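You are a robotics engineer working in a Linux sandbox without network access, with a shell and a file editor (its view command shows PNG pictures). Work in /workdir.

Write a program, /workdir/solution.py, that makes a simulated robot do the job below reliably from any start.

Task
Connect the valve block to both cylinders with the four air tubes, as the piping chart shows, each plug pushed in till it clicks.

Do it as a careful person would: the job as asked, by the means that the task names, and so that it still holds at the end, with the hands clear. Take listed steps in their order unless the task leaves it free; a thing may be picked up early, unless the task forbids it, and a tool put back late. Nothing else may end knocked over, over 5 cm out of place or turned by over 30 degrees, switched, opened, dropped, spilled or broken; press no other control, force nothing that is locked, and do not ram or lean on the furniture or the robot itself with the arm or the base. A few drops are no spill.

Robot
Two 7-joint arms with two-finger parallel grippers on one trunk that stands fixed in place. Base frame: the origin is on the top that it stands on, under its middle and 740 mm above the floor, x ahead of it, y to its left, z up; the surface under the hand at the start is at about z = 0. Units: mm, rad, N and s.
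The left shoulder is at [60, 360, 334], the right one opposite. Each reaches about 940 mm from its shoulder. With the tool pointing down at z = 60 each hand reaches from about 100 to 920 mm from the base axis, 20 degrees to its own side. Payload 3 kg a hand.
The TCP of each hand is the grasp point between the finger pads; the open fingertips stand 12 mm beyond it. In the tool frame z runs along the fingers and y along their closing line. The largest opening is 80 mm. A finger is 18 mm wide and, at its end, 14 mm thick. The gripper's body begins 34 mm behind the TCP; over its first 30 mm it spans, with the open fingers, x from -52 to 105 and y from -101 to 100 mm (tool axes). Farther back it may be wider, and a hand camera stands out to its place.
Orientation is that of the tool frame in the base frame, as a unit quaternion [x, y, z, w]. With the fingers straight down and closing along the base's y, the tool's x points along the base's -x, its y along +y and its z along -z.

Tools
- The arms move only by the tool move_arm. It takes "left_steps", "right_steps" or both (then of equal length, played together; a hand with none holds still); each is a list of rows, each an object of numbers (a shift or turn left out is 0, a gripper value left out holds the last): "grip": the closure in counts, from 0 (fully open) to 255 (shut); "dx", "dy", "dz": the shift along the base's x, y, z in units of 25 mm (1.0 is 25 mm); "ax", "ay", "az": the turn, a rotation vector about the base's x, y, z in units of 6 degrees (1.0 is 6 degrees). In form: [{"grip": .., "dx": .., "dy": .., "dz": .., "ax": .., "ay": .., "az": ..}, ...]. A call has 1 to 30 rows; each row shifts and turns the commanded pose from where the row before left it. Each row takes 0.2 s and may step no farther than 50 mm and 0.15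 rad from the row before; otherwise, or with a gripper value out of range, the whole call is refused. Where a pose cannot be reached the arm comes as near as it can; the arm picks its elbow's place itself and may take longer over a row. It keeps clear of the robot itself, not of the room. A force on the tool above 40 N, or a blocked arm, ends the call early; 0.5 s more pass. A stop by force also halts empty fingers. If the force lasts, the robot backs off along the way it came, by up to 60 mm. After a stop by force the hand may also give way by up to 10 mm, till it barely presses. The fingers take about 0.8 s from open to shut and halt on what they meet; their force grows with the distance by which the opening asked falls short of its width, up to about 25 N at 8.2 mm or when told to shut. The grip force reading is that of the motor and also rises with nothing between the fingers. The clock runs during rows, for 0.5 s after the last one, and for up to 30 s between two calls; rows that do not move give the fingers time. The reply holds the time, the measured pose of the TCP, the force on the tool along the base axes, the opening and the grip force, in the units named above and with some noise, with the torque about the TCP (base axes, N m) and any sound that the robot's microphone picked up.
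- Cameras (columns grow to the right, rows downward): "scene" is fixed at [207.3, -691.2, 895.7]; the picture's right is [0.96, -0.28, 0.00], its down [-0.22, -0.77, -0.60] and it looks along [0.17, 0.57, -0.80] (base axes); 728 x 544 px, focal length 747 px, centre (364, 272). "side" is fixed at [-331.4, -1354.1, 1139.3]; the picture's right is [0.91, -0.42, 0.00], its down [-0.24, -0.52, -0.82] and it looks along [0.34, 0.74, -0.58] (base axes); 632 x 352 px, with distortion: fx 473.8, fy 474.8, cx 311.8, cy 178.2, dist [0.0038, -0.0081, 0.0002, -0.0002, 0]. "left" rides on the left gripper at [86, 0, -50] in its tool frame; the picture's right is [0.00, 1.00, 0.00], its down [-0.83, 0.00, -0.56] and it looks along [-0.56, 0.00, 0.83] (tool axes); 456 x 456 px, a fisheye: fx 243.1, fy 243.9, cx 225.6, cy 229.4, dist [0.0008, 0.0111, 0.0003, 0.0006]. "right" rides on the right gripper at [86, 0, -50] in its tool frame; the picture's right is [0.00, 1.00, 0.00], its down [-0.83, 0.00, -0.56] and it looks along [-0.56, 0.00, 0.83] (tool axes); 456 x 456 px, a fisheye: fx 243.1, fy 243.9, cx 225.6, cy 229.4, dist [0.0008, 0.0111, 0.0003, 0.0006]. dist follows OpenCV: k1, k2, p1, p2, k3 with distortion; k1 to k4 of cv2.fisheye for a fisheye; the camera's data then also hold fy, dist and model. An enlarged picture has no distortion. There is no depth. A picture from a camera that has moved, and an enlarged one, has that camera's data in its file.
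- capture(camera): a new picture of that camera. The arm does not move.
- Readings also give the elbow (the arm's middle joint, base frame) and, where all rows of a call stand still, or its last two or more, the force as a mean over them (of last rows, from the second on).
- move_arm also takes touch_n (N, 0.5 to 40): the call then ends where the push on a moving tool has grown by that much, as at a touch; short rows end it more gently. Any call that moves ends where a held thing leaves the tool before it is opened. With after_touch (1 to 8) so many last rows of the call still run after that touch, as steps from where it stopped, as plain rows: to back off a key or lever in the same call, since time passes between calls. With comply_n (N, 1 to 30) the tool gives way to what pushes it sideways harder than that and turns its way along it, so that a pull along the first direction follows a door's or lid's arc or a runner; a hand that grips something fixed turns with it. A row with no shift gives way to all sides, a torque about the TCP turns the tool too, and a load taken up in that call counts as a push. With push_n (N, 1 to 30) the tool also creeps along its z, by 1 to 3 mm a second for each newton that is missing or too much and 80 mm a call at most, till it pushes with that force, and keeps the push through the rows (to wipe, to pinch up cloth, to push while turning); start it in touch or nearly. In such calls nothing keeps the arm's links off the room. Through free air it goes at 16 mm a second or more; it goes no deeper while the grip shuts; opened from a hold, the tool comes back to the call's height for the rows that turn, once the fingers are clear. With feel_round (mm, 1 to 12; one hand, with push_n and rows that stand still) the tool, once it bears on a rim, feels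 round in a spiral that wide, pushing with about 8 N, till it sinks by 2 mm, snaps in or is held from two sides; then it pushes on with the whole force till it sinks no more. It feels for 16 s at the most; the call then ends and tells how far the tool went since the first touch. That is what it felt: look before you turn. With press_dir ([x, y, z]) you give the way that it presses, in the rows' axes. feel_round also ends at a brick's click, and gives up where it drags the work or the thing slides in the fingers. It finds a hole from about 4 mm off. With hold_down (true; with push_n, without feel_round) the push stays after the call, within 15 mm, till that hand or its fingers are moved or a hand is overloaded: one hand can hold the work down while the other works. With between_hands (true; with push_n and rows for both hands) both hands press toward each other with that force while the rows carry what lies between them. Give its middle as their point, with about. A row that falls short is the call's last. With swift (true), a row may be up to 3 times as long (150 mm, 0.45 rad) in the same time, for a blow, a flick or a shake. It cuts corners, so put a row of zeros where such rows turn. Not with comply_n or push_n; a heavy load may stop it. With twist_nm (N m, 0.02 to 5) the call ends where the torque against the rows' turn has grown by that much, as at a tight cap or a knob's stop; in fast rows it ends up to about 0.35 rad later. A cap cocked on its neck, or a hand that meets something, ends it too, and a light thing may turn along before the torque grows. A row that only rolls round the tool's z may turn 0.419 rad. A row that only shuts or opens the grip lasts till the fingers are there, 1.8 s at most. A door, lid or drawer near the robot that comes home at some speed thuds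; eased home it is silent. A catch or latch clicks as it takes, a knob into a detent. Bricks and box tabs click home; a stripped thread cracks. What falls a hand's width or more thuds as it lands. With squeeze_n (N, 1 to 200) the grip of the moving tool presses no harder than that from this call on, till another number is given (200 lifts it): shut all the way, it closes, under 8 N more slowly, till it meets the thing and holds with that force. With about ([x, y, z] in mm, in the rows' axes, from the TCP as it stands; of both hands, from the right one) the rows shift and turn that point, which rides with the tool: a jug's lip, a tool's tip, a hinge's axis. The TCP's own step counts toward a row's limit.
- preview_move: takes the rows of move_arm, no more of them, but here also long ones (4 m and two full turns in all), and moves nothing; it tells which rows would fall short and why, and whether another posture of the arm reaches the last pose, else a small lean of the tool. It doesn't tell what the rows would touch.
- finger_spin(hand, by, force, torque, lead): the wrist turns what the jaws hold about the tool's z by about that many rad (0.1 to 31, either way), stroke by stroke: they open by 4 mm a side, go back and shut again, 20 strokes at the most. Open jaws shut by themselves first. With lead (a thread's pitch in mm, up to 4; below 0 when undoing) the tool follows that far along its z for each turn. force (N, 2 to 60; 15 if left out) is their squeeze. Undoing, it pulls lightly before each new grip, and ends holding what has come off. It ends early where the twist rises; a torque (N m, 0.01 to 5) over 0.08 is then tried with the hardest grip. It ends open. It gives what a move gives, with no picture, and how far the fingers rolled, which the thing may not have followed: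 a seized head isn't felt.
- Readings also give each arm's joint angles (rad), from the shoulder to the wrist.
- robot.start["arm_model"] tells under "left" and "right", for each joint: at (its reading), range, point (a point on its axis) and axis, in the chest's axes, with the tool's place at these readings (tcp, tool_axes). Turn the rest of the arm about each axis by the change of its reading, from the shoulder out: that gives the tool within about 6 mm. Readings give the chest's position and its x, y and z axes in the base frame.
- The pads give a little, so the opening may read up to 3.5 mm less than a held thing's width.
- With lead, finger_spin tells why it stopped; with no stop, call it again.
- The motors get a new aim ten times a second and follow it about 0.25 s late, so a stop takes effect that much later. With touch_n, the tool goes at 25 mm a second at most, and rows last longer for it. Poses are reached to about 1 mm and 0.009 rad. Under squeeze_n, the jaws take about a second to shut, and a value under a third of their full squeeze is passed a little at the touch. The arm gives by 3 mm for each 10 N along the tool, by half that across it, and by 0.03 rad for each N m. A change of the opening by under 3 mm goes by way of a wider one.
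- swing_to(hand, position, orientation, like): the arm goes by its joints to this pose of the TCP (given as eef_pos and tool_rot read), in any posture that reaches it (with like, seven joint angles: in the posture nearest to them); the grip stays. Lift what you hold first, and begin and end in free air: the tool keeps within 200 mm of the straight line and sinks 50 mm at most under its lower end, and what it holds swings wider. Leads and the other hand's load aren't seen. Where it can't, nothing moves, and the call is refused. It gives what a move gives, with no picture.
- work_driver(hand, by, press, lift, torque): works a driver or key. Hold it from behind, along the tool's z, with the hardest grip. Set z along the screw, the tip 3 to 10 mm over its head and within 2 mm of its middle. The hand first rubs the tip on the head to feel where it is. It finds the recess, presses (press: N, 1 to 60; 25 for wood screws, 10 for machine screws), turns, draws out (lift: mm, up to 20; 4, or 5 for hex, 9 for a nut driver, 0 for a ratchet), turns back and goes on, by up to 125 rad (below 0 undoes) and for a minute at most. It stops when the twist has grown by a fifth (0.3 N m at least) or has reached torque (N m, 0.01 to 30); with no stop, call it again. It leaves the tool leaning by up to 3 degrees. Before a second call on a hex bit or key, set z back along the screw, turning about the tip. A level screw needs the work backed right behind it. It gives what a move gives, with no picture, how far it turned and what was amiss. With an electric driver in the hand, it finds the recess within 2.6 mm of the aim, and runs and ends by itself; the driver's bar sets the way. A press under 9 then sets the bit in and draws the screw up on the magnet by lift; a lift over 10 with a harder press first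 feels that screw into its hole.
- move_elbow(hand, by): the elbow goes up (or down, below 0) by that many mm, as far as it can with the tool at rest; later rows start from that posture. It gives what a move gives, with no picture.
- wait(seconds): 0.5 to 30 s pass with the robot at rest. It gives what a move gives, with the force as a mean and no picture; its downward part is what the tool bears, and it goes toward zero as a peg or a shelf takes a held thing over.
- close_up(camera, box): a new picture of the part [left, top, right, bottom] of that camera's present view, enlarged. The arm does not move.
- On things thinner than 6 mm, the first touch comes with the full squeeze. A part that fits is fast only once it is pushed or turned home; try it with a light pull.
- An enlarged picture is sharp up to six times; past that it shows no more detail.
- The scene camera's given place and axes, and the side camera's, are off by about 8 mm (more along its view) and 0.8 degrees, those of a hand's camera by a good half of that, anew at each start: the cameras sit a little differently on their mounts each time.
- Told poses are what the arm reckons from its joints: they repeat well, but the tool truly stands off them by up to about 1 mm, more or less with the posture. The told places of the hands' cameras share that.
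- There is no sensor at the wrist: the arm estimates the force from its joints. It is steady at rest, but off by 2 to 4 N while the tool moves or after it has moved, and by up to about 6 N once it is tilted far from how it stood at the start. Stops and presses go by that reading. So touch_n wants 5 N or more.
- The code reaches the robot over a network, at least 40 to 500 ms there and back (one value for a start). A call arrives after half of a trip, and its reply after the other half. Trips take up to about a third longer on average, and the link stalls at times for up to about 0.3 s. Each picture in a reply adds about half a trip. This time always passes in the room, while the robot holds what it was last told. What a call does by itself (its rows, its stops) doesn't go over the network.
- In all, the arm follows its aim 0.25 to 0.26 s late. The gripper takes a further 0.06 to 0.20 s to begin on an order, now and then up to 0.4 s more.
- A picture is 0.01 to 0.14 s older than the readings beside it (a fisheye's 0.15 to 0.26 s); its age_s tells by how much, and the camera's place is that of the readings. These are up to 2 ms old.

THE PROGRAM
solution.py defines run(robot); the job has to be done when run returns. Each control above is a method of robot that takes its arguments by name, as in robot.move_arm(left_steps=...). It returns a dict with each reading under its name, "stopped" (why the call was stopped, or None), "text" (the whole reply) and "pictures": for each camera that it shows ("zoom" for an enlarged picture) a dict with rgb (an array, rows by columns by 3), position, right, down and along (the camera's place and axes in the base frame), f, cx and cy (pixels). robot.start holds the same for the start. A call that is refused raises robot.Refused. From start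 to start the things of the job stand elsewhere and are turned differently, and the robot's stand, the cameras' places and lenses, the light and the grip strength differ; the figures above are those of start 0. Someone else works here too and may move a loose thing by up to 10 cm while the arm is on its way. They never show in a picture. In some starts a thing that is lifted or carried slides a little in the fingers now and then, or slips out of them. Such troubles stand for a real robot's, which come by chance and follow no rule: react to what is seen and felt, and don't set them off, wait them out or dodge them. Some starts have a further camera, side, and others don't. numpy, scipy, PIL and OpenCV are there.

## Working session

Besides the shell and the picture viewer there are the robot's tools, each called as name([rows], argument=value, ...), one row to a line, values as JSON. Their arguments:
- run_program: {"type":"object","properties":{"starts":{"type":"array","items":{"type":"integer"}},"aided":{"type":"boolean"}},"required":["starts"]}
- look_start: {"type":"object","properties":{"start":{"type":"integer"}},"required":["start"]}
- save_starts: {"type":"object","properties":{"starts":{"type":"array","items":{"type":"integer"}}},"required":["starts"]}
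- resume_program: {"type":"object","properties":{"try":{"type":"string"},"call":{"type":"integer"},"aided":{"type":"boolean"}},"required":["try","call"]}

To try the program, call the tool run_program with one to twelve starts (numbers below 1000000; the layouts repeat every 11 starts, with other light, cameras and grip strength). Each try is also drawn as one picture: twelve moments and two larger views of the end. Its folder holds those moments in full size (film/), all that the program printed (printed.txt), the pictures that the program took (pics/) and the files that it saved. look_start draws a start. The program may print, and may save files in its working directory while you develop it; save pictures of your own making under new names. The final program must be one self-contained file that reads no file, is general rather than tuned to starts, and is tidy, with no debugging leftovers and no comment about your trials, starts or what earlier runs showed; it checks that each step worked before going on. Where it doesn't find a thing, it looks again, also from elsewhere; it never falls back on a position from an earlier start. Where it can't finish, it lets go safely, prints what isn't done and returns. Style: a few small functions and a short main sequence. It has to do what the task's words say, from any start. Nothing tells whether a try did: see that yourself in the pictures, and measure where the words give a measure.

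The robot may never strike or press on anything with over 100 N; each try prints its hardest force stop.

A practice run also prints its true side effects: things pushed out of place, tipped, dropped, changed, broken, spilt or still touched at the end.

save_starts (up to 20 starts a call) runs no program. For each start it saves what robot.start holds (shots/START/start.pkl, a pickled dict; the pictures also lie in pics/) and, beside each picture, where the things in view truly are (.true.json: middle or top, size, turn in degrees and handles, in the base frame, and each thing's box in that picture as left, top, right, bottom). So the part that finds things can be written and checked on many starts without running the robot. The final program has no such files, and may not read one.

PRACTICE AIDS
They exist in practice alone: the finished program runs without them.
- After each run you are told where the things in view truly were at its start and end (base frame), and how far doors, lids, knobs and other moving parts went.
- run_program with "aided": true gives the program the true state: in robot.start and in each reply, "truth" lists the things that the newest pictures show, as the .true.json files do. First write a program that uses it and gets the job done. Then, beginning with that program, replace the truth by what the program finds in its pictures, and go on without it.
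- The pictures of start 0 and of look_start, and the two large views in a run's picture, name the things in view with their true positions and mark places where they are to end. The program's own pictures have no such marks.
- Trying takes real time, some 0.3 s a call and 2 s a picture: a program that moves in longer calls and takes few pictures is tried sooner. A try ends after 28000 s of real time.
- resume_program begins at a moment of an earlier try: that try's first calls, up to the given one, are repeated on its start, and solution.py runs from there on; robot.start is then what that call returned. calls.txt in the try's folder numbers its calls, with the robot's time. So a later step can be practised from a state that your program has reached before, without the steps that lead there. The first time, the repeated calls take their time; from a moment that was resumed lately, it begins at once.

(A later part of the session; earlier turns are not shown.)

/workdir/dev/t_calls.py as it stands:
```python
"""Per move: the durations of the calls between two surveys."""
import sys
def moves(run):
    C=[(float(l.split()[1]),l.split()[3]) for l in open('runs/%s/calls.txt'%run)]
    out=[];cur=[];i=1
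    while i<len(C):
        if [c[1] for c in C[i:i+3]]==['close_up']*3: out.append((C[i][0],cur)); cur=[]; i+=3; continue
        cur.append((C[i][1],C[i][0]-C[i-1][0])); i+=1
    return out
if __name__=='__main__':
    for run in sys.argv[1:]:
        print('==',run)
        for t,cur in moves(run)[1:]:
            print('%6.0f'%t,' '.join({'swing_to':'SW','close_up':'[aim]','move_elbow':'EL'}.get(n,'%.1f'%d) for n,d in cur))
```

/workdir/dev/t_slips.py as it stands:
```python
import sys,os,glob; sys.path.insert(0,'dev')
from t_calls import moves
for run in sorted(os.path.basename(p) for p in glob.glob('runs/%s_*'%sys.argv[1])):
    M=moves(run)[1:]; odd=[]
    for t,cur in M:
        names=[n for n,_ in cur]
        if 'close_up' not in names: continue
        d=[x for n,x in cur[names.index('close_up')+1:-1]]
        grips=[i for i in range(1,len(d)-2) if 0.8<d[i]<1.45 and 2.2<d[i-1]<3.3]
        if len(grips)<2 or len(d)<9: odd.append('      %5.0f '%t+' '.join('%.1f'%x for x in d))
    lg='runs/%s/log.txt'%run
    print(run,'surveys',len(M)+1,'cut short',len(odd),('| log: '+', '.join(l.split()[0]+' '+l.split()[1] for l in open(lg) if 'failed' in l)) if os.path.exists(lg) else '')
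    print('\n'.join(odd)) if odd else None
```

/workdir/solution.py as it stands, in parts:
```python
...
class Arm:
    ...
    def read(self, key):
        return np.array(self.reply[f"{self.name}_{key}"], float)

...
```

run_program(starts=[60000,60001,60002,60003,60004,60005,60006,60007,60008,60009,60010,60017])

```text
start 60000: the program ran to its end; ended at 1026 s after 429 calls; force stops 0; side effects: none; picture: runs/044_start60000/film.png
truly, at the start (base frame, mm): blue air tube middle [182.0, -218.0, 4.0]; blue tube plug middle [156.0, -13.0, 7.0], turned -80.0 degrees; blue tube plug middle [200.0, -424.0, 7.0], turned -63.0 degrees; black air tube middle [120.0, -51.0, 4.0]; black tube plug middle [84.0, 152.0, 7.0], turned -77.0 degrees; black tube plug middle [148.0, -257.0, 7.0], turned -60.0 degrees; blue air tube middle [174.0, -29.0, 4.0]; blue tube plug middle [127.0, 173.0, 7.0], turned -74.0 degrees; blue tube plug middle [213.0, -232.0, 7.0], turned -57.0 degrees; black air tube middle [259.0, -172.0, 4.0]; black tube plug middle [274.0, 34.0, 7.0], turned -92.0 degrees; black tube plug middle [236.0, -378.0, 7.0], turned -74.0 degrees; piping chart middle [544.0, -100.0, 133.0], turned -90.0 degrees; leaflet middle [529.0, -545.0, 133.0], turned -90.0 degrees; filter bowl middle [200.0, -550.0, 111.0], turned -90.0 degrees; baffle nut middle [200.0, -550.0, 106.0], turned -90.0 degrees
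truly, at the end (base frame, mm): blue air tube middle [210.0, -89.0, 40.0]; blue tube plug middle [317.0, -16.0, 45.0], turned -90.0 degrees; blue tube plug middle [317.0, -160.0, 45.0], turned -90.0 degrees; black air tube middle [227.0, -72.0, 39.0]; black tube plug middle [317.0, 56.0, 45.0], turned -112.0 degrees; black tube plug middle [317.0, -200.0, 45.0], turned 72.0 degrees; blue air tube middle [214.0, -167.0, 36.0]; blue tube plug middle [315.0, -80.0, 45.0], turned -89.0 degrees; blue tube plug middle [317.0, -264.0, 45.0], turned -91.0 degrees; black air tube middle [219.0, -228.0, 33.0]; black tube plug middle [317.0, -120.0, 45.0], turned 91.0 degrees; black tube plug middle [317.0, -336.0, 45.0], turned -29.0 degrees
All four tubes are connected.

start 60001: the program ran to its end; ended at 895 s after 376 calls; force stops 0; side effects: none; picture: runs/044_start60001/film.png
truly, at the start (base frame, mm): blue air tube middle [83.0, 38.0, 4.0]; blue tube plug middle [133.0, 239.0, 7.0], turned -102.0 degrees; blue tube plug middle [24.0, -161.0, 7.0], turned -84.0 degrees; black air tube middle [207.0, 64.0, 4.0]; black tube plug middle [205.0, 271.0, 7.0], turned -108.0 degrees; black tube plug middle [232.0, -141.0, 7.0], turned -49.0 degrees; blue air tube middle [153.0, -47.0, 4.0]; blue tube plug middle [151.0, 160.0, 7.0], turned -78.0 degrees; blue tube plug middle [150.0, -254.0, 7.0], turned -71.0 degrees; black air tube middle [306.0, 65.0, 4.0]; black tube plug middle [318.0, 272.0, 7.0], turned -98.0 degrees; black tube plug middle [290.0, -141.0, 7.0], turned -90.0 degrees; leaflet middle [529.0, -445.0, 133.0], turned -90.0 degrees; piping chart middle [535.0, 15.0, 133.0], turned -88.0 degrees; fuse carton middle [500.0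, 310.0, 23.0], turned -85.0 degrees; shim carton middle [595.0, 315.0, 23.0], turned -93.0 degrees
truly, at the end (base frame, mm): blue air tube middle [209.0, 12.0, 49.0]; blue tube plug middle [317.0, 84.0, 45.0], turned 89.0 degrees; blue tube plug middle [317.0, -60.0, 45.0], turned 91.0 degrees; black air tube middle [225.0, 28.0, 42.0]; black tube plug middle [317.0, 156.0, 45.0], turned 89.0 degrees; black tube plug middle [317.0, -100.0, 45.0], turned 89.0 degrees; blue air tube middle [214.0, -73.0, 37.0]; blue tube plug middle [317.0, 20.0, 45.0], turned -90.0 degrees; blue tube plug middle [317.0, -164.0, 45.0], turned -90.0 degrees; black air tube middle [219.0, -127.0, 33.0]; black tube plug middle [317.0, -20.0, 45.0], turned 93.0 degrees; black tube plug middle [317.0, -236.0, 45.0], turned -28.0 degrees
All four tubes are connected.

start 60002: the program ran to its end; ended at 1033 s after 428 calls; force stops 0; side effects: none; picture: runs/044_start60002/film.png
truly, at the start (base frame, mm): blue air tube middle [83.0, 39.0, 4.0]; blue tube plug middle [88.0, 246.0, 7.0], turned -89.0 degrees; blue tube plug middle [70.0, -167.0, 7.0], turned -72.0 degrees; black air tube middle [131.0, -58.0, 4.0]; black tube plug middle [119.0, 149.0, 7.0], turned -84.0 degrees; black tube plug middle [135.0, -265.0, 7.0], turned -67.0 degrees; blue air tube middle [295.0, -142.0, 4.0]; blue tube plug middle [283.0, 65.0, 7.0], turned -84.0 degrees; blue tube plug middle [300.0, -349.0, 7.0], turned -67.0 degrees; black air tube middle [254.0, 33.0, 4.0]; black tube plug middle [237.0, 240.0, 7.0], turned -83.0 degrees; black tube plug middle [262.0, -173.0, 7.0], turned -66.0 degrees; piping chart middle [531.0, 24.0, 133.0], turned -94.0 degrees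; leaflet middle [529.0, -445.0, 133.0], turned -90.0 degrees; fuse carton middle [500.0, 310.0, 23.0], turned -85.0 degrees; shim carton middle [595.0, 315.0, 23.0], turned -93.0 degrees
truly, at the end (base frame, mm): blue air tube middle [214.0, -71.0, 34.0]; blue tube plug middle [317.0, 20.0, 45.0], turned 92.0 degrees; blue tube plug middle [317.0, -164.0, 45.0], turned -4.0 degrees; black air tube middle [227.0, 28.0, 39.0]; black tube plug middle [317.0, 156.0, 45.0], turned -90.0 degrees; black tube plug middle [317.0, -100.0, 45.0], turned -91.0 degrees; blue air tube middle [209.0, 13.0, 42.0]; blue tube plug middle [317.0, 84.0, 45.0], turned -93.0 degrees; blue tube plug middle [317.0, -60.0, 45.0], turned -90.0 degrees; black air tube middle [219.0, -128.0, 33.0]; black tube plug middle [317.0, -20.0, 45.0], turned 93.0 degrees; black tube plug middle [317.0, -236.0, 45.0], turned 41.0 degrees
All four tubes are connected.

start 60003: the program ran to its end; ended at 1537 s after 597 calls; force stops 0; side effects: none; picture: runs/044_start60003/film.png
truly, at the start (base frame, mm): blue air tube middle [191.0, 54.0, 4.0]; blue tube plug middle [175.0, 259.0, 7.0], turned -125.0 degrees; blue tube plug middle [244.0, -145.0, 7.0], turned -36.0 degrees; black air tube middle [93.0, -25.0, 4.0]; black tube plug middle [139.0, 177.0, 7.0], turned -89.0 degrees; black tube plug middle [39.0, -224.0, 7.0], turned -81.0 degrees; blue air tube middle [271.0, 56.0, 4.0]; blue tube plug middle [232.0, 260.0, 7.0], turned -81.0 degrees; blue tube plug middle [309.0, -147.0, 7.0], turned -72.0 degrees; black air tube middle [249.0, -116.0, 4.0]; black tube plug middle [215.0, 89.0, 7.0], turned -86.0 degrees; black tube plug middle [284.0, -320.0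, 7.0], turned -72.0 degrees; leaflet middle [529.0, -445.0, 133.0], turned -90.0 degrees; piping chart middle [526.0, 21.0, 133.0], turned -91.0 degrees; filter bowl middle [200.0, -450.0, 111.0], turned -90.0 degrees; baffle nut middle [200.0, -450.0, 106.0], turned -90.0 degrees
truly, at the end (base frame, mm): blue air tube middle [213.0, -72.0, 38.0]; blue tube plug middle [317.0, 20.0, 45.0], turned 90.0 degrees; blue tube plug middle [317.0, -164.0, 45.0], turned 90.0 degrees; black air tube middle [220.0, -128.0, 32.0]; black tube plug middle [317.0, -20.0, 45.0], turned -90.0 degrees; black tube plug middle [317.0, -236.0, 45.0], turned -90.0 degrees; blue air tube middle [209.0, 14.0, 45.0]; blue tube plug middle [317.0, 84.0, 45.0], turned -107.0 degrees; blue tube plug middle [317.0, -60.0, 45.0], turned 82.0 degrees; black air tube middle [226.0, 28.0, 41.0]; black tube plug middle [317.0, 156.0, 45.0], turned -84.0 degrees; black tube plug middle [317.0, -100.0, 45.0], turned -163.0 degrees
All four tubes are connected.

start 60004: the program ran to its end; ended at 1115 s after 423 calls; force stops 0; side effects: none; picture: runs/044_start60004/film.png
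truly, at the start (base frame, mm): blue air tube middle [65.0, -13.0, 4.0]; blue tube plug middle [45.0, 194.0, 7.0], turned -85.0 degrees; blue tube plug middle [76.0, -219.0, 7.0], turned -65.0 degrees; black air tube middle [241.0, -119.0, 4.0]; black tube plug middle [274.0, 85.0, 7.0], turned -76.0 degrees; black tube plug middle [190.0, -319.0, 7.0], turned -103.0 degrees; blue air tube middle [154.0, 28.0, 4.0]; blue tube plug middle [94.0, 226.0, 7.0], turned -69.0 degrees; blue tube plug middle [206.0, -172.0, 7.0], turned -69.0 degrees; black air tube middle [219.0, -11.0, 6.0]; black tube plug middle [169.0, 188.0, 7.0], turned -97.0 degrees; black tube plug middle [302.0, -200.0, 7.0], turned 122.0 degrees; leaflet middle [529.0, -445.0, 133.0], turned -90.0 degrees; piping chart middle [537.0, 20.0, 133.0], turned -91.0 degrees; filter bowl middle [200.0, -450.0, 111.0], turned -90.0 degrees; baffle nut middle [200.0, -450.0, 106.0], turned -90.0 degrees
truly, at the end (base frame, mm): blue air tube middle [214.0, -71.0, 36.0]; blue tube plug middle [317.0, 20.0, 45.0], turned 90.0 degrees; blue tube plug middle [317.0, -164.0, 45.0], turned -20.0 degrees; black air tube middle [218.0, -128.0, 36.0]; black tube plug middle [317.0, -20.0, 45.0], turned -89.0 degrees; black tube plug middle [317.0, -236.0, 45.0], turned 142.0 degrees; blue air tube middle [209.0, 11.0, 46.0]; blue tube plug middle [317.0, 84.0, 45.0], turned 90.0 degrees; blue tube plug middle [317.0, -60.0, 45.0], turned 90.0 degrees; black air tube middle [227.0, 28.0, 42.0]; black tube plug middle [317.0, 156.0, 45.0], turned -89.0 degrees; black tube plug middle [317.0, -100.0, 45.0], turned -90.0 degrees
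All four tubes are connected.

start 60005: the program ran to its end; ended at 1052 s after 454 calls; force stops 1, the hardest at 40 N; side effects: none; picture: runs/044_start60005/film.png
truly, at the start (base frame, mm): blue air tube middle [93.0, 3.0, 4.0]; blue tube plug middle [79.0, 210.0, 7.0], turned -84.0 degrees; blue tube plug middle [100.0, -204.0, 7.0], turned -66.0 degrees; black air tube middle [230.0, 75.0, 4.0]; black tube plug middle [159.0, 270.0, 7.0], turned -98.0 degrees; black tube plug middle [308.0, -117.0, 7.0], turned -62.0 degrees; blue air tube middle [246.0, -117.0, 7.0]; blue tube plug middle [304.0, 81.0, 7.0], turned -22.0 degrees; blue tube plug middle [200.0, -319.0, 8.0], turned 168.0 degrees; black air tube middle [271.0, -89.0, 10.0]; black tube plug middle [309.0, 115.0, 14.0], turned 65.0 degrees; black tube plug middle [218.0, -288.0, 7.0], turned -147.0 degrees; leaflet middle [529.0, -445.0, 133.0], turned -90.0 degrees; piping chart middle [549.0, -8.0, 133.0], turned -91.0 degrees; filter bowl middle [200.0, -450.0, 111.0], turned -90.0 degrees; baffle nut middle [200.0, -450.0, 106.0], turned -90.0 degrees
truly, at the end (base frame, mm): blue air tube middle [209.0, 14.0, 43.0]; blue tube plug middle [317.0, 84.0, 45.0], turned 95.0 degrees; blue tube plug middle [317.0, -60.0, 45.0], turned -90.0 degrees; black air tube middle [227.0, 27.0, 39.0]; black tube plug middle [317.0, 156.0, 45.0], turned -90.0 degrees; black tube plug middle [317.0, -100.0, 45.0], turned -90.0 degrees; blue air tube middle [213.0, -72.0, 39.0]; blue tube plug middle [317.0, 20.0, 45.0], turned 90.0 degrees; blue tube plug middle [317.0, -164.0, 45.0], turned 90.0 degrees; black air tube middle [218.0, -128.0, 37.0]; black tube plug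 middle [317.0, -20.0, 45.0], turned 89.0 degrees; black tube plug middle [317.0, -236.0, 45.0], turned 90.0 degrees
All four tubes are connected.

start 60006: the program ran to its end; ended at 1009 s after 448 calls; force stops 0; side effects: none; picture: runs/044_start60006/film.png
truly, at the start (base frame, mm): blue air tube middle [75.0, 53.0, 4.0]; blue tube plug middle [133.0, 252.0, 7.0], turned -104.0 degrees; blue tube plug middle [9.0, -143.0, 7.0], turned -87.0 degrees; black air tube middle [248.0, -133.0, 8.0]; black tube plug middle [291.0, 69.0, 7.0], turned 78.0 degrees; black tube plug middle [196.0, -334.0, 7.0], turned -74.0 degrees; blue air tube middle [248.0, 56.0, 6.0]; blue tube plug middle [217.0, 261.0, 7.0], turned 168.0 degrees; blue tube plug middle [272.0, -149.0, 7.0], turned -79.0 degrees; black air tube middle [244.0, -8.0, 4.0]; black tube plug middle [269.0, 198.0, 7.0], turned -88.0 degrees; black tube plug middle [212.0, -213.0, 7.0], turned -84.0 degrees; leaflet middle [529.0, -445.0, 133.0], turned -90.0 degrees; piping chart middle [547.0, 3.0, 133.0], turned -91.0 degrees; fuse carton middle [500.0, 310.0, 23.0], turned -85.0 degrees; filter bowl middle [200.0, -450.0, 111.0], turned -90.0 degrees
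truly, at the end (base frame, mm): blue air tube middle [214.0, -72.0, 36.0]; blue tube plug middle [317.0, 20.0, 45.0], turned -89.0 degrees; blue tube plug middle [317.0, -164.0, 45.0], turned -107.0 degrees; black air tube middle [226.0, 28.0, 43.0]; black tube plug middle [317.0, 156.0, 45.0], turned -90.0 degrees; black tube plug middle [317.0, -100.0, 45.0], turned -91.0 degrees; blue air tube middle [209.0, 11.0, 44.0]; blue tube plug middle [317.0, 84.0, 45.0], turned -85.0 degrees; blue tube plug middle [317.0, -60.0, 45.0], turned -90.0 degrees; black air tube middle [219.0, -128.0, 34.0]; black tube plug middle [317.0, -20.0, 45.0], turned 95.0 degrees; black tube plug middle [317.0, -236.0, 45.0], turned 56.0 degrees
All four tubes are connected.

start 60007: the program ran to its end; ended at 1092 s after 454 calls; force stops 0; side effects: none; picture: runs/044_start60007/film.png
truly, at the start (base frame, mm): blue air tube middle [145.0, -24.0, 7.0]; blue tube plug middle [195.0, 176.0, 7.0], turned -155.0 degrees; blue tube plug middle [59.0, -210.0, 7.0], turned 52.0 degrees; black air tube middle [125.0, 21.0, 4.0]; black tube plug middle [98.0, 226.0, 7.0], turned -96.0 degrees; black tube plug middle [153.0, -184.0, 7.0], turned -90.0 degrees; blue air tube middle [293.0, 8.0, 4.0]; blue tube plug middle [285.0, 215.0, 7.0], turned -85.0 degrees; blue tube plug middle [292.0, -199.0, 7.0], turned -68.0 degrees; black air tube middle [235.0, -81.0, 4.0]; black tube plug middle [273.0, 122.0, 7.0], turned -98.0 degrees; black tube plug middle [189.0, -283.0, 7.0], turned -81.0 degrees; leaflet middle [529.0, -445.0, 133.0], turned -90.0 degrees; piping chart middle [533.0, 9.0, 133.0], turned -89.0 degrees; filter bowl middle [200.0, -450.0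, 111.0], turned -90.0 degrees; baffle nut middle [200.0, -450.0, 106.0], turned -90.0 degrees
truly, at the end (base frame, mm): blue air tube middle [210.0, 11.0, 40.0]; blue tube plug middle [317.0, 84.0, 45.0], turned -90.0 degrees; blue tube plug middle [317.0, -60.0, 45.0], turned -90.0 degrees; black air tube middle [219.0, -128.0, 33.0]; black tube plug middle [317.0, -20.0, 45.0], turned 91.0 degrees; black tube plug middle [317.0, -236.0, 45.0], turned 78.0 degrees; blue air tube middle [214.0, -72.0, 35.0]; blue tube plug middle [317.0, 20.0, 45.0], turned -94.0 degrees; blue tube plug middle [317.0, -164.0, 45.0], turned -89.0 degrees; black air tube middle [227.0, 28.0, 40.0]; black tube plug middle [317.0, 156.0, 45.0], turned -90.0 degrees; black tube plug middle [317.0, -100.0, 45.0], turned -91.0 degrees
All four tubes are connected.

start 60008: the program ran to its end; ended at 1410 s after 581 calls; force stops 0; side effects: none; picture: runs/044_start60008/film.png
truly, at the start (base frame, mm): blue air tube middle [64.0, -32.0, 4.0]; blue tube plug middle [86.0, 174.0, 7.0], turned -94.0 degrees; blue tube plug middle [34.0, -237.0, 7.0], turned -76.0 degrees; black air tube middle [215.0, -41.0, 4.0]; black tube plug middle [207.0, 166.0, 7.0], turned -67.0 degrees; black tube plug middle [214.0, -248.0, 7.0], turned -79.0 degrees; blue air tube middle [214.0, -251.0, 8.0]; blue tube plug middle [98.0, -84.0, 7.0], turned 134.0 degrees; blue tube plug middle [282.0, -444.0, 7.0], turned 28.0 degrees; black air tube middle [288.0, -102.0, 6.0]; black tube plug middle [260.0, 104.0, 7.0], turned -174.0 degrees; black tube plug middle [304.0, -308.0, 7.0], turned 3.0 degrees; leaflet middle [529.0, -545.0, 133.0], turned -90.0 degrees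; piping chart middle [545.0, -95.0, 133.0], turned -88.0 degrees; filter bowl middle [200.0, -550.0, 111.0], turned -90.0 degrees; baffle nut middle [200.0, -550.0, 106.0], turned -90.0 degrees
truly, at the end (base frame, mm): blue air tube middle [214.0, -173.0, 36.0]; blue tube plug middle [317.0, -80.0, 45.0], turned -89.0 degrees; blue tube plug middle [317.0, -264.0, 45.0], turned -90.0 degrees; black air tube middle [218.0, -228.0, 34.0]; black tube plug middle [317.0, -120.0, 45.0], turned 90.0 degrees; black tube plug middle [317.0, -336.0, 45.0], turned 90.0 degrees; blue air tube middle [210.0, -90.0, 43.0]; blue tube plug middle [317.0, -16.0, 45.0], turned -90.0 degrees; blue tube plug middle [317.0, -160.0, 45.0], turned -89.0 degrees; black air tube middle [227.0, -71.0, 43.0]; black tube plug middle [317.0, 56.0, 45.0], turned -90.0 degrees; black tube plug middle [317.0, -200.0, 45.0], turned -91.0 degrees
All four tubes are connected.

start 60009: the program ran to its end; ended at 947 s after 413 calls; force stops 0; side effects: none; picture: runs/044_start60009/film.png
truly, at the start (base frame, mm): blue air tube middle [235.0, -139.0, 4.0]; blue tube plug middle [280.0, 63.0, 7.0], turned -61.0 degrees; blue tube plug middle [171.0, -336.0, 7.0], turned -94.0 degrees; black air tube middle [99.0, -67.0, 4.0]; black tube plug middle [53.0, 135.0, 7.0], turned -75.0 degrees; black tube plug middle [138.0, -270.0, 7.0], turned -57.0 degrees; blue air tube middle [174.0, -19.0, 4.0]; blue tube plug middle [153.0, 187.0, 7.0], turned -86.0 degrees; blue tube plug middle [184.0, -225.0, 7.0], turned -81.0 degrees; black air tube middle [221.0, -73.0, 9.0]; black tube plug middle [228.0, 134.0, 7.0], turned 172.0 degrees; black tube plug middle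 [247.0, -277.0, 7.0], turned 14.0 degrees; leaflet middle [529.0, -445.0, 133.0], turned -90.0 degrees; piping chart middle [526.0, 14.0, 133.0], turned -90.0 degrees; filter bowl middle [200.0, -450.0, 111.0], turned -90.0 degrees; baffle nut middle [200.0, -450.0, 106.0], turned -90.0 degrees
truly, at the end (base frame, mm): blue air tube middle [210.0, 10.0, 43.0]; blue tube plug middle [317.0, 84.0, 45.0], turned -90.0 degrees; blue tube plug middle [317.0, -60.0, 45.0], turned -89.0 degrees; black air tube middle [227.0, 28.0, 42.0]; black tube plug middle [317.0, 156.0, 45.0], turned -89.0 degrees; black tube plug middle [317.0, -100.0, 45.0], turned -91.0 degrees; blue air tube middle [214.0, -71.0, 37.0]; blue tube plug middle [317.0, 20.0, 45.0], turned 107.0 degrees; blue tube plug middle [317.0, -164.0, 45.0], turned 3.0 degrees; black air tube middle [218.0, -128.0, 36.0]; black tube plug middle [317.0, -20.0, 45.0], turned 89.0 degrees; black tube plug middle [317.0, -236.0, 45.0], turned 90.0 degrees
All four tubes are connected.

start 60010: the program ran to its end; ended at 1182 s after 507 calls; force stops 1, the hardest at 40 N; side effects: none; picture: runs/044_start60010/film.png
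truly, at the start (base frame, mm): blue air tube middle [41.0, -34.0, 4.0]; blue tube plug middle [69.0, 171.0, 7.0], turned -95.0 degrees; blue tube plug middle [4.0, -238.0, 7.0], turned -78.0 degrees; black air tube middle [140.0, -64.0, 4.0]; black tube plug middle [131.0, 143.0, 7.0], turned -85.0 degrees; black tube plug middle [141.0, -271.0, 7.0], turned -68.0 degrees; blue air tube middle [278.0, -137.0, 6.0]; blue tube plug middle [283.0, 70.0, 7.0], turned 174.0 degrees; blue tube plug middle [273.0, -345.0, 7.0], turned -1.0 degrees; black air tube middle [238.0, -71.0, 4.0]; black tube plug middle [245.0, 136.0, 7.0], turned -89.0 degrees; black tube plug middle [223.0, -277.0, 7.0], turned -72.0 degrees; piping chart middle [522.0, 6.0, 133.0], turned -93.0 degrees; leaflet middle [529.0, -445.0, 133.0], turned -90.0 degrees; fuse carton middle [500.0, 310.0, 23.0], turned -85.0 degrees; shim carton middle [595.0, 315.0, 23.0], turned -93.0 degrees
truly, at the end (base frame, mm): blue air tube middle [214.0, -71.0, 36.0]; blue tube plug middle [317.0, 20.0, 45.0], turned 93.0 degrees; blue tube plug middle [317.0, -164.0, 45.0], turned 67.0 degrees; black air tube middle [226.0, 28.0, 43.0]; black tube plug middle [317.0, 156.0, 45.0], turned -88.0 degrees; black tube plug middle [317.0, -100.0, 45.0], turned -113.0 degrees; blue air tube middle [209.0, 12.0, 46.0]; blue tube plug middle [317.0, 84.0, 45.0], turned -81.0 degrees; blue tube plug middle [317.0, -60.0, 45.0], turned -90.0 degrees; black air tube middle [218.0, -128.0, 37.0]; black tube plug middle [317.0, -20.0, 45.0], turned -89.0 degrees; black tube plug middle [317.0, -236.0, 45.0], turned 163.0 degrees
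All four tubes are connected.

start 60017: the program ran to its end; ended at 943 s after 378 calls; force stops 0; side effects: none; picture: runs/044_start60017/film.png
truly, at the start (base frame, mm): blue air tube middle [75.0, 53.0, 4.0]; blue tube plug middle [133.0, 252.0, 7.0], turned -104.0 degrees; blue tube plug middle [9.0, -143.0, 7.0], turned -87.0 degrees; black air tube middle [248.0, -133.0, 8.0]; black tube plug middle [291.0, 69.0, 7.0], turned 78.0 degrees; black tube plug middle [196.0, -334.0, 7.0], turned -74.0 degrees; blue air tube middle [248.0, 56.0, 6.0]; blue tube plug middle [217.0, 261.0, 7.0], turned 168.0 degrees; blue tube plug middle [272.0, -149.0, 7.0], turned -79.0 degrees; black air tube middle [244.0, -8.0, 4.0]; black tube plug middle [269.0, 198.0, 7.0], turned -88.0 degrees; black tube plug middle [212.0, -213.0, 7.0], turned -84.0 degrees; piping chart middle [547.0, 3.0, 133.0], turned -91.0 degrees; leaflet middle [529.0, -445.0, 133.0], turned -90.0 degrees; filter bowl middle [200.0, -450.0, 111.0], turned -90.0 degrees; baffle nut middle [200.0, -450.0, 106.0], turned -90.0 degrees
truly, at the end (base frame, mm): blue air tube middle [209.0, 10.0, 48.0]; blue tube plug middle [317.0, 84.0, 45.0], turned 90.0 degrees; blue tube plug middle [317.0, -60.0, 45.0], turned 91.0 degrees; black air tube middle [226.0, 28.0, 43.0]; black tube plug middle [317.0, 156.0, 45.0], turned -89.0 degrees; black tube plug middle [317.0, -100.0, 45.0], turned -105.0 degrees; blue air tube middle [214.0, -72.0, 38.0]; blue tube plug middle [317.0, 20.0, 45.0], turned -90.0 degrees; blue tube plug middle [317.0, -164.0, 45.0], turned -160.0 degrees; black air tube middle [219.0, -127.0, 35.0]; black tube plug middle [317.0, -20.0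, 45.0], turned 92.0 degrees; black tube plug middle [317.0, -236.0, 45.0], turned 27.0 degrees
All four tubes are connected.
```

```bash
cd /workdir && md5sum solution.py dev/final_v4.py && wc -l solution.py && python -c "import ast;ast.parse(open('solution.py').read())" && grep -n "open(\|truth\|imwrite\|np.load\|pickle" solution.py; python dev/t_slips.py 044; python dev/t_calls.py 044_start60005 044_start60010 | head -150
```

```text
00f14f694101e69b87fcafad4a77721b  solution.py
00f14f694101e69b87fcafad4a77721b  dev/final_v4.py
1292 solution.py
044_start60000 surveys 17 cut short 0 
044_start60001 surveys 15 cut short 1 
        202 1.9 2.7 1.4 6.7 6.7 3.2 1.5 2.8 1.6 2.2 3.3
044_start60002 surveys 18 cut short 1 
        675 2.0 2.7 1.0 6.7 6.7 5.9 1.5 2.7 1.6 2.3 3.5
044_start60003 surveys 28 cut short 3 
        257 2.0 2.8 1.4 6.8 6.8 3.6 1.6 2.8 1.7 2.4 3.6
        995 2.1 2.6 1.5 2.2 4.0
       1155 2.0 2.8 1.4 6.8 6.8 3.4 1.6 2.4 1.5 1.2 2.0 3.2
044_start60004 surveys 17 cut short 7 
        130 2.1 3.1 1.3 7.1 6.9 2.9 1.8 3.0 1.8 2.5 3.5
        212 2.2 2.9 1.5 6.9 6.9 5.2 1.7 3.0 1.7 1.9 2.7 3.9
        457 2.2 2.9 1.6 5.4 1.6 3.0 1.3 4.9 1.7 2.8 1.5 3.0 2.7 1.9 4.4 2.3
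        708 2.2 3.0 1.6 5.2 1.8 2.9 1.4 4.7 2.0 2.8 1.6 3.1 2.6 1.8 2.0 2.2
        778 2.2 2.9 1.6 7.0 6.9 4.6 1.7 2.6 1.6 1.3 2.6 3.8
        870 2.2 3.1 1.6 7.0 6.9 4.0 1.6 3.0 1.4 4.7 2.0 2.7 1.6 3.1 2.6 1.8 2.0 2.1
        947 2.1 3.0 1.5 6.4 1.6 2.9 1.4 4.7 2.3 2.8 1.8 3.5 2.7 1.7 2.0 2.3
044_start60005 surveys 18 cut short 1 
        329 1.7 2.6 1.2 6.6 6.6 3.4 1.4 2.6 1.5 2.2 3.2
044_start60006 surveys 19 cut short 0 
044_start60007 surveys 18 cut short 1 
        785 1.8 2.7 1.1 6.7 6.7 4.3 1.5 2.7 1.5 1.9 2.9
044_start60008 surveys 24 cut short 1 
       1066 1.7 2.6 1.0 6.7 6.6 3.4 1.4 2.6 1.5 1.9 2.8
044_start60009 surveys 15 cut short 1 
        655 1.7 2.6 1.0 6.6 6.7 3.4 1.4 2.6 1.5 2.1 3.2
044_start60010 surveys 20 cut short 1 
        249 1.6 2.6 1.3 6.6 6.6 2.2 1.9 1.8 2.8 1.6 1.2 2.8 3.2
044_start60017 surveys 14 cut short 3 
        176 2.0 2.9 1.2 7.0 6.8 4.6 1.6 2.9 1.7 2.2 3.4
        247 2.0 2.8 1.2 6.8 6.9 4.4 1.6 2.8 1.6 2.4 3.4
        787 2.0 2.8 1.6 6.8 6.9 4.2 1.6 2.9 1.2 2.1 3.5
== 044_start60005
   118 13.0 3.4 SW 0.1 3.7 SW 1.6 SW 1.4 [aim] 1.7 2.6 1.0 6.6 6.7 4.6 1.4 2.4 1.4 0.8 2.2 3.6 SW
   163 13.6 3.4 SW 0.1 5.8 1.8 1.6 2.6 1.3 4.8 1.9 5.4 SW
   218 7.9 0.1 1.2 0.1 1.3 3.2 SW 1.6 SW 1.0 [aim] 1.6 2.6 1.0 6.9 6.6 1.3 1.3 2.6 1.0 2.0 3.0 SW
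   261 13.8 3.4 SW 0.1 5.9 1.0 1.6 2.6 5.6 1.8 5.4 SW
   329 13.5 3.4 SW 0.1 3.4 SW 1.6 SW 1.4 [aim] 1.7 2.6 1.2 6.6 6.6 3.4 1.4 2.6 1.5 2.2 3.2 SW
   383 6.6 3.2 SW 1.6 SW 1.4 [aim] 1.6 2.6 1.2 6.6 6.7 2.8 1.4 2.6 1.0 1.8 3.0 SW
   450 7.4 3.0 SW 1.6 SW 1.0 [aim] 1.7 2.6 1.0 6.6 6.6 3.2 1.2 2.6 1.0 4.4 1.5 2.2 1.2 2.2 2.3 1.4 1.6 2.3 SW
   508 10.9 3.4 SW 0.1 3.4 1.2 [aim] 2.0 2.6 1.1 5.1 1.2 2.6 1.0 4.4 1.4 2.4 1.0 2.4 2.5 1.4 1.8 1.8 SW
   540 12.1 3.5 SW 0.0 2.6 1.2 1.6 2.6 2.2 2.0 1.8 SW
   608 7.6 3.6 SW 2.0 SW 1.1 [aim] 1.8 2.6 1.0 6.6 6.6 3.4 1.2 2.6 1.0 4.4 1.4 2.2 1.0 2.0 1.9 1.4 1.6 2.0 SW
   675 10.3 3.5 SW 0.0 3.2 SW 1.8 SW 1.3 [aim] 1.7 2.6 1.2 5.9 1.4 2.6 1.0 4.4 1.4 2.4 1.0 2.5 2.2 1.4 1.6 1.8 SW
   700 8.7 2.6 1.0 1.6 2.6 3.4 2.1 1.8 SW
   760 7.1 3.8 SW 2.0 SW 1.0 [aim] 1.6 2.7 1.1 6.6 6.7 5.2 1.4 2.4 1.0 2.2 3.4 SW
   839 10.3 3.4 SW 0.1 3.4 SW 2.1 SW 1.3 [aim] 1.8 2.6 1.0 6.6 6.6 3.6 1.2 2.6 1.0 4.4 1.4 2.4 1.0 2.9 2.1 1.4 1.6 1.8 SW
   909 9.8 3.4 SW 0.0 3.6 SW 2.0 SW 1.0 [aim] 1.7 2.6 1.0 6.6 1.0 1.2 2.6 1.0 4.1 4.7 1.2 2.2 1.0 3.1 1.9 1.4 1.6 2.0 SW
   978 5.7 3.2 SW 1.6 SW 1.3 [aim] 1.7 2.6 1.0 6.6 6.6 3.2 1.2 2.6 1.0 4.4 1.6 2.4 1.2 2.4 2.5 1.4 1.6 1.8 SW
  1042 10.0 3.4 SW 0.1 3.4 SW 1.8 SW 1.3 [aim] 1.7 2.6 1.0 6.6 1.4 2.6 1.0 4.4 1.4 2.4 1.0 2.4 2.3 1.4 1.6 1.7 SW
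== 044_start60010
    95 13.8 3.4 SW 0.1 5.8 1.6 1.6 2.6 3.8 1.8 5.4 SW
   154 8.8 3.7 SW 1.6 SW 1.2 [aim] 1.6 2.6 1.2 6.6 6.6 3.7 1.4 2.6 1.0 2.0 3.2 SW
   188 8.7 5.8 1.1 1.6 2.6 2.6 3.8 1.8 5.4 SW
   249 7.9 3.8 SW 1.6 SW 1.2 [aim] 1.6 2.6 1.3 6.6 6.6 2.2 1.9 1.8 EL 1.6 1.2 2.8 3.2 SW
   329 10.5 3.4 SW 0.1 3.4 SW 2.0 SW 1.4 [aim] 1.7 2.6 1.0 6.6 6.7 3.8 1.2 2.6 1.0 4.4 1.4 2.4 1.0 2.7 2.4 1.4 1.6 2.2 SW
   353 6.3 2.2 1.1 1.8 2.7 1.2 2.4 1.8 1.8 1.6 SW
   411 10.6 3.4 SW 0.1 3.5 1.0 [aim] 1.7 2.6 1.2 4.9 1.7 2.6 1.0 4.4 1.5 2.4 1.0 2.6 2.3 1.4 1.9 1.7 SW
   520 10.9 3.4 SW 0.1 0.1 5.2 3.4 SW 0.1 3.8 SW 1.6 SW 1.0 [aim] 1.7 2.6 1.0 6.6 6.6 2.6 0.8 7.0 1.4 6.6 4.2 0.8 6.6 0.8 6.6 3.5 1.5 2.6 1.1 1.8 3.2 SW
   578 8.4 3.0 SW 2.0 SW 1.0 [aim] 1.7 2.6 1.0 6.6 6.6 4.3 1.4 2.6 1.0 1.8 2.8 SW
   651 11.2 3.4 SW 0.1 0.1 5.7 3.4 SW 0.1 2.8 SW 1.6 SW 1.0 [aim] 1.7 2.6 1.0 6.6 6.6 3.6 1.5 2.6 1.0 2.2 3.4 SW
   731 12.1 3.4 SW 0.1 3.4 SW 2.0 SW 1.2 [aim] 1.7 2.6 1.1 6.6 6.6 4.0 1.2 2.6 1.0 4.4 1.7 2.4 1.3 2.2 1.2 1.4 1.6 2.0 SW
   763 10.7 3.6 SW 0.1 2.2 1.0 1.6 2.6 1.3 3.0 1.8 1.6 SW
   819 6.5 3.0 SW 1.6 SW 1.1 [aim] 1.8 2.6 1.2 5.2 1.3 2.7 0.9 4.4 1.4 2.6 1.2 2.3 1.9 1.4 1.6 1.8 SW
   843 7.1 2.6 1.2 1.7 2.7 1.5 2.2 1.8 2.0 SW
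   898 5.9 3.2 SW 1.6 SW 1.0 [aim] 1.7 2.7 1.0 6.6 6.6 5.0 1.5 2.6 1.0 2.2 3.4 SW
   976 9.9 3.4 SW 0.1 3.4 SW 1.8 SW 1.4 [aim] 1.7 2.6 1.0 6.6 6.6 3.5 1.2 2.6 1.0 4.4 1.6 2.4 1.2 2.5 1.9 1.4 1.6 1.8 SW
  1041 9.8 3.4 SW 0.1 3.4 SW 1.8 SW 1.4 [aim] 1.6 2.6 1.1 6.4 1.2 2.6 1.0 4.4 2.0 2.4 1.3 2.6 2.5 1.4 1.6 2.0 SW
  1111 4.9 3.4 SW 2.0 SW 1.3 [aim] 1.7 2.6 1.3 6.6 6.6 4.4 1.2 2.6 1.1 4.4 1.5 2.4 1.2 2.5 2.3 1.4 1.6 1.8 SW
  1172 9.2 3.4 SW 0.1 3.4 SW 1.8 SW 1.3 [aim] 1.7 2.6 1.0 6.6 1.3 2.6 1.0 4.4 1.6 2.4 1.0 2.3 2.4 1.4 1.6 1.8 SW
```

```bash
cd /workdir && cat dev/t_calls.py dev/t_slips.py; ls; ls -d */044* 2>/dev/null
```

```text
"""Per move: the durations of the calls between two surveys."""
import sys
def moves(run):
    C=[(float(l.split()[1]),l.split()[3]) for l in open('runs/%s/calls.txt'%run)]
    out=[];cur=[];i=1
    while i<len(C):
        if [c[1] for c in C[i:i+3]]==['close_up']*3: out.append((C[i][0],cur)); cur=[]; i+=3; continue
        cur.append((C[i][1],C[i][0]-C[i-1][0])); i+=1
    return out
if __name__=='__main__':
    for run in sys.argv[1:]:
        print('==',run)
        for t,cur in moves(run)[1:]:
            print('%6.0f'%t,' '.join({'swing_to':'SW','close_up':'[aim]','move_elbow':'EL'}.get(n,'%.1f'%d) for n,d in cur))
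import sys,os,glob; sys.path.insert(0,'dev')
from t_calls import moves
for run in sorted(os.path.basename(p) for p in glob.glob('runs/%s_*'%sys.argv[1])):
    M=moves(run)[1:]; odd=[]
    for t,cur in M:
        names=[n for n,_ in cur]
        if 'close_up' not in names: continue
        d=[x for n,x in cur[names.index('close_up')+1:-1]]
        grips=[i for i in range(1,len(d)-2) if 0.8<d[i]<1.45 and 2.2<d[i-1]<3.3]
        if len(grips)<2 or len(d)<9: odd.append('      %5.0f '%t+' '.join('%.1f'%x for x in d))
    lg='runs/%s/log.txt'%run
    print(run,'surveys',len(M)+1,'cut short',len(odd),('| log: '+', '.join(l.split()[0]+' '+l.split()[1] for l in open(lg) if 'failed' in l)) if os.path.exists(lg) else '')
    print('\n'.join(odd)) if odd else None
__pycache__
build.sh
dev
ep.sh
lg.sh
mont.py
pics
runs
shots
solution.py
src
start0
v
runs/044_start60000
runs/044_start60001
runs/044_start60002
runs/044_start60003
runs/044_start60004
runs/044_start60005
runs/044_start60006
runs/044_start60007
runs/044_start60008
runs/044_start60009
runs/044_start60010
runs/044_start60017
```

```bash
cd /workdir && ls runs/044_start60000 runs/044_start60010; cat runs/044_start60000/printed.txt runs/044_start60005/printed.txt runs/044_start60010/printed.txt; tail -3 runs/044_start60000/calls.txt; echo; cat dev/x_pull.py; echo ------; cat dev/x_show.py; echo -----; cat build.sh; echo; sed -n 30,70p runs/044_start60010/calls.txt; echo; sed -n 1,45p runs/044_start60005/calls.txt; free -g
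```

```text
runs/044_start60000:
calls.txt
film
film.png
pics
printed.txt
solution.py

runs/044_start60010:
calls.txt
film
film.png
pics
printed.txt
solution.py
All four tubes are connected.
All four tubes are connected.
All four tubes are connected.
427 1014.8 s close_up
428 1015.1 s close_up
429 1026.4 s move_arm

def run(robot):
    np.set_printoptions(precision=1,suppress=True)
    job=Job(robot)
    for a in job.arms.values(): a.block=Block([325,-40,45,0])
    for port in ("STOPPER OUT","CLAMP IN","1B"):
        arm=job.use(1 if port=="STOPPER OUT" or port=="1B" else -1)
        grip=on_table(0*UP,0,PITCH); seat=at_port(arm.block,port,ON_BODY,grip)
        arm.go(raised(seat,130)); arm.grip(OPENING["plug"])
        print(port,'lower',lower(arm,seat),'op',arm.grip(0),arm.pose())
        f0=np.array(arm.call('wait',seconds=0.5)[arm.name+'_ft_force'])
        for k in range(8):
            arm.play([row(-0.6*arm.block.inward),row(),row(),row()])
            f=arm.read('ft_force')-f0; print('   pull',arm.pose()[:3],f,arm.sounds)
            if abs(f[0])>8: break
        arm.grip(OPENING["plug"]+2); arm.go(raised(arm.pose(),130)); stand_back(arm)
    job.rest()
------
def run(robot):
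    print(robot.start['text'][:2500])
    for c in ('scene',): robot.capture(camera=c)
-----
#!/bin/bash
# build.sh [final|dev|lite|exp FILE] [MAXN]
cd /workdir
cat src/*.py > solution.py
if [ "$1" = exp ]; then cat dev/dbg.py $2 >> solution.py
elif [ "$1" != final ]; then echo "INHAND=$([ "$1" = lite ] && echo False || echo True); MAXN=${2:-26}" >> solution.py; cat dev/dbg.py dev/wrap.py >> solution.py; fi
python -m py_compile solution.py

30 47.2 s capture
31 48.7 s move_arm
32 50.5 s move_arm
33 51.5 s swing_to
34 52.3 s close_up
35 52.4 s close_up
36 52.6 s close_up
37 66.4 s move_arm
38 69.8 s move_arm
39 70.8 s swing_to
40 70.9 s preview_move
41 76.7 s move_arm
42 78.3 s move_arm
43 79.9 s move_arm
44 82.5 s move_arm
45 86.3 s move_arm
46 88.1 s move_arm
47 93.5 s move_arm
48 94.5 s swing_to
49 94.6 s close_up
50 94.8 s close_up
51 94.9 s close_up
52 103.7 s preview_move
53 107.4 s move_arm
54 112.8 s swing_to
55 114.4 s move_arm
56 115.3 s swing_to
57 116.5 s move_arm
58 116.6 s close_up
59 118.2 s move_arm
60 120.8 s move_arm
61 122.0 s move_arm
62 128.6 s move_arm
63 135.2 s move_arm
64 138.9 s move_arm
65 140.3 s move_arm
66 142.9 s move_arm
67 143.9 s move_arm
68 145.9 s move_arm
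69 149.1 s move_arm
70 153.5 s swing_to

1 3.0 s move_arm
2 5.6 s move_arm
3 9.0 s move_arm
4 11.2 s swing_to
5 12.2 s move_arm
6 12.3 s capture
7 14.8 s move_arm
8 14.8 s capture
9 16.7 s move_arm
10 16.8 s capture
11 18.8 s move_arm
12 18.9 s capture
13 21.0 s move_arm
14 21.1 s capture
15 22.5 s move_arm
16 24.4 s move_arm
17 25.5 s swing_to
18 30.2 s move_arm
19 33.6 s move_arm
20 35.5 s swing_to
21 36.5 s move_arm
22 36.6 s capture
23 39.1 s move_arm
24 39.2 s capture
25 41.1 s move_arm
26 41.2 s capture
27 43.2 s move_arm
28 43.3 s capture
29 45.4 s move_arm
30 45.4 s capture
31 46.9 s move_arm
32 48.7 s move_arm
33 49.7 s swing_to
34 50.4 s close_up
35 50.7 s close_up
36 50.9 s close_up
37 63.9 s move_arm
38 67.3 s move_arm
39 68.2 s swing_to
40 68.3 s preview_move
41 72.0 s move_arm
42 74.6 s swing_to
43 76.2 s move_arm
44 77.0 s swing_to
45 78.4 s move_arm
               total        used        free      shared  buff/cache   available
Mem:               3           0           3           0           0           3
Swap:              0           0           0
```

```bash
cd /workdir && sed -n '/^def run/,$p' solution.py; grep -n "^def \|^class \|    def " solution.py
```

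```text
def run(robot):
    job = Job(robot)
    if job.get_ready():
        job.connect()
    job.rest()
    missing = [port for port in PORTS if port not in job.filled]
    print("Not done: no plug in " + ", ".join(missing) if missing else "All four tubes are connected.")
27:def heading(yaw):
33:def bearing(v):
37:def wrap(angle):
43:class View:
46:    def __init__(self, picture, mount=np.zeros(6)):
52:    def pixel(self, points):
64:    def sample(self, points):
74:    def onto(self, points, z):
80:class Block:
83:    def __init__(self, pose):
88:    def port(self, name):
91:    def collar(self, name):
95:    def local(self, points):
101:def grid(xs, ys, z):
105:def blur(image, sigma):
109:def blueness(rgb):
113:def radius_map(half, step=1.0):
118:def find_block(view):
134:def find_ring(view, block, name, reach):
151:def calibrate(pictures, block):
161:        def misfit(x):
180:def ramp(value, low, high):
184:class Map:
187:    def __init__(self, views, block, z, low, high):
210:    def at(self, layer, points):
214:    def plug_score(self, colour, rear, yaw):
218:        def mean(layer, ahead, aside):
222:        def flanks(layer, ahead, aside):
234:    def refine(self, colour, rear, yaw):
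243:    def plugs(self, colour, allowed):
260:    def trace(self, colour, start, ends):
266:        def arrive(end, costs):
300:class End:
303:    def __init__(self, rear, yaw, score=1.0, port=None):
307:class Tube:
313:    def __init__(self, ends, points, eye=None, doubt=(0, 0)):
336:def find_tubes(table, block, colour, plugged):
351:    def joint_cost(pair):
373:def pose(point, yaw, pitch):
378:def raised(p, z):
382:def within_turn(yaw, side):
387:def attitude(p):
391:def row(shift=(0, 0, 0), turn=(0, 0, 0)):
396:class Arm:
397:    def __init__(self, robot, side):
403:    def call(self, control, **arguments):
412:    def heard(self, sound):
417:    def read(self, key):
420:    def pose(self):
426:    def legs(self, poses, step, turn_step):
440:    def play(self, rows, **options):
443:    def go(self, *poses, step=40, **options):
457:    def grip(self, opening):
461:    def can_reach(self, *poses):
466:    def drop_elbow(self):
469:    def take_posture(self, p, joints):
475:    def to_lookout(self):
480:    def park(self):
483:    def view(self, box=None):
511:def on_table(point, yaw, pitch):
518:def at_port(block, port, gap, grip):
523:def arm_for(poses):
528:def hand_points(poses, points):
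535:def reach_margin(poses):
547:def offsets(points, yaws, balls):
553:def behind_tube(tube, points, yaws):
561:def grips_on(tube, block):
581:def finger_room(kind, grips, balls):
594:def stroke_ends(start, block):
601:def way_to(grip):
605:def way_up(low, top, side):
618:def way_over(grip, tail, far_from, far_to, put):
631:def way_across(grip, put, height):
639:def laid(points, doubt, port=None):
648:def straight(side, near, far):
654:def bent(block, port, load):
665:def looped(block, port):
674:def swept(tube, start, stop):
703:def filled_ports(pile):
707:def next_pair(pile):
717:def hemmed_in(tube, others):
723:def mark_obstacles(table):
734:class Planner:
737:    def __init__(self, table, block, setbacks):
750:    def awkwardness(self, poses):
763:    def hazard(self, before, after):
769:    def holds(self, tube):
779:    def crowding(self, tube, other):
794:    def crossing(self, a, b):
801:    def astray(self, tube):
805:    def progress(self, pile):
810:    def due(self, pile):
817:    def costs(self, pile, place):
828:    def plugging(self, tube, port):
838:    def in_the_way(self, other, port):
842:    def landing(self, port, tube, others):
851:    def on_lanes(self, other):
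853:        def hindrance(a, b):
861:    def slide(self, pile, place, hold, stop):
875:    def slides(self, pile, place, costs):
881:    def places(self, pile, place):
905:    def carries(self, pile, place, costs):
915:    def steps(self, pile, depth):
923:    def search(self, start):
925:        def put(cost, first, pile=None, depth=0):
945:    def move(self, pile, step):
968:def stand_back(arm):
978:def locate_block(arm):
998:def stacked(table, pile, foreseen):
1000:    def place_before(pair):
1015:def shows_plug(table, block, port):
1020:def survey(arm, clicked, foreseen, aside):
1032:def aim(arm, move):
1057:def holding(arm, kind):
1061:def lower(arm, goal):
1074:def approach(arm, grip):
1087:def take(arm, move):
1101:def carry(arm, kind, way):
1106:def lay_down(arm, kind, place):
1113:def put_back(arm, kind, way):
1121:def slide(arm, move):
1132:def press_anew(arm, port, grip, gap):
1142:def push_home(arm, port, grip):
1148:    def entered():
1164:def leave_port(arm):
1169:def plug_in(arm, move, grip):
1180:def perform(arm, move):
1196:def press_again(arm, port):
1211:class Job:
1212:    def __init__(self, robot):
1220:    def use(self, side):
1227:    def rest(self):
1232:    def get_ready(self):
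1237:    def choose(self, table, pile):
1255:    def next_move(self):
1268:    def secure_plugs(self):
1275:    def connect(self):
1286:def run(robot):
```

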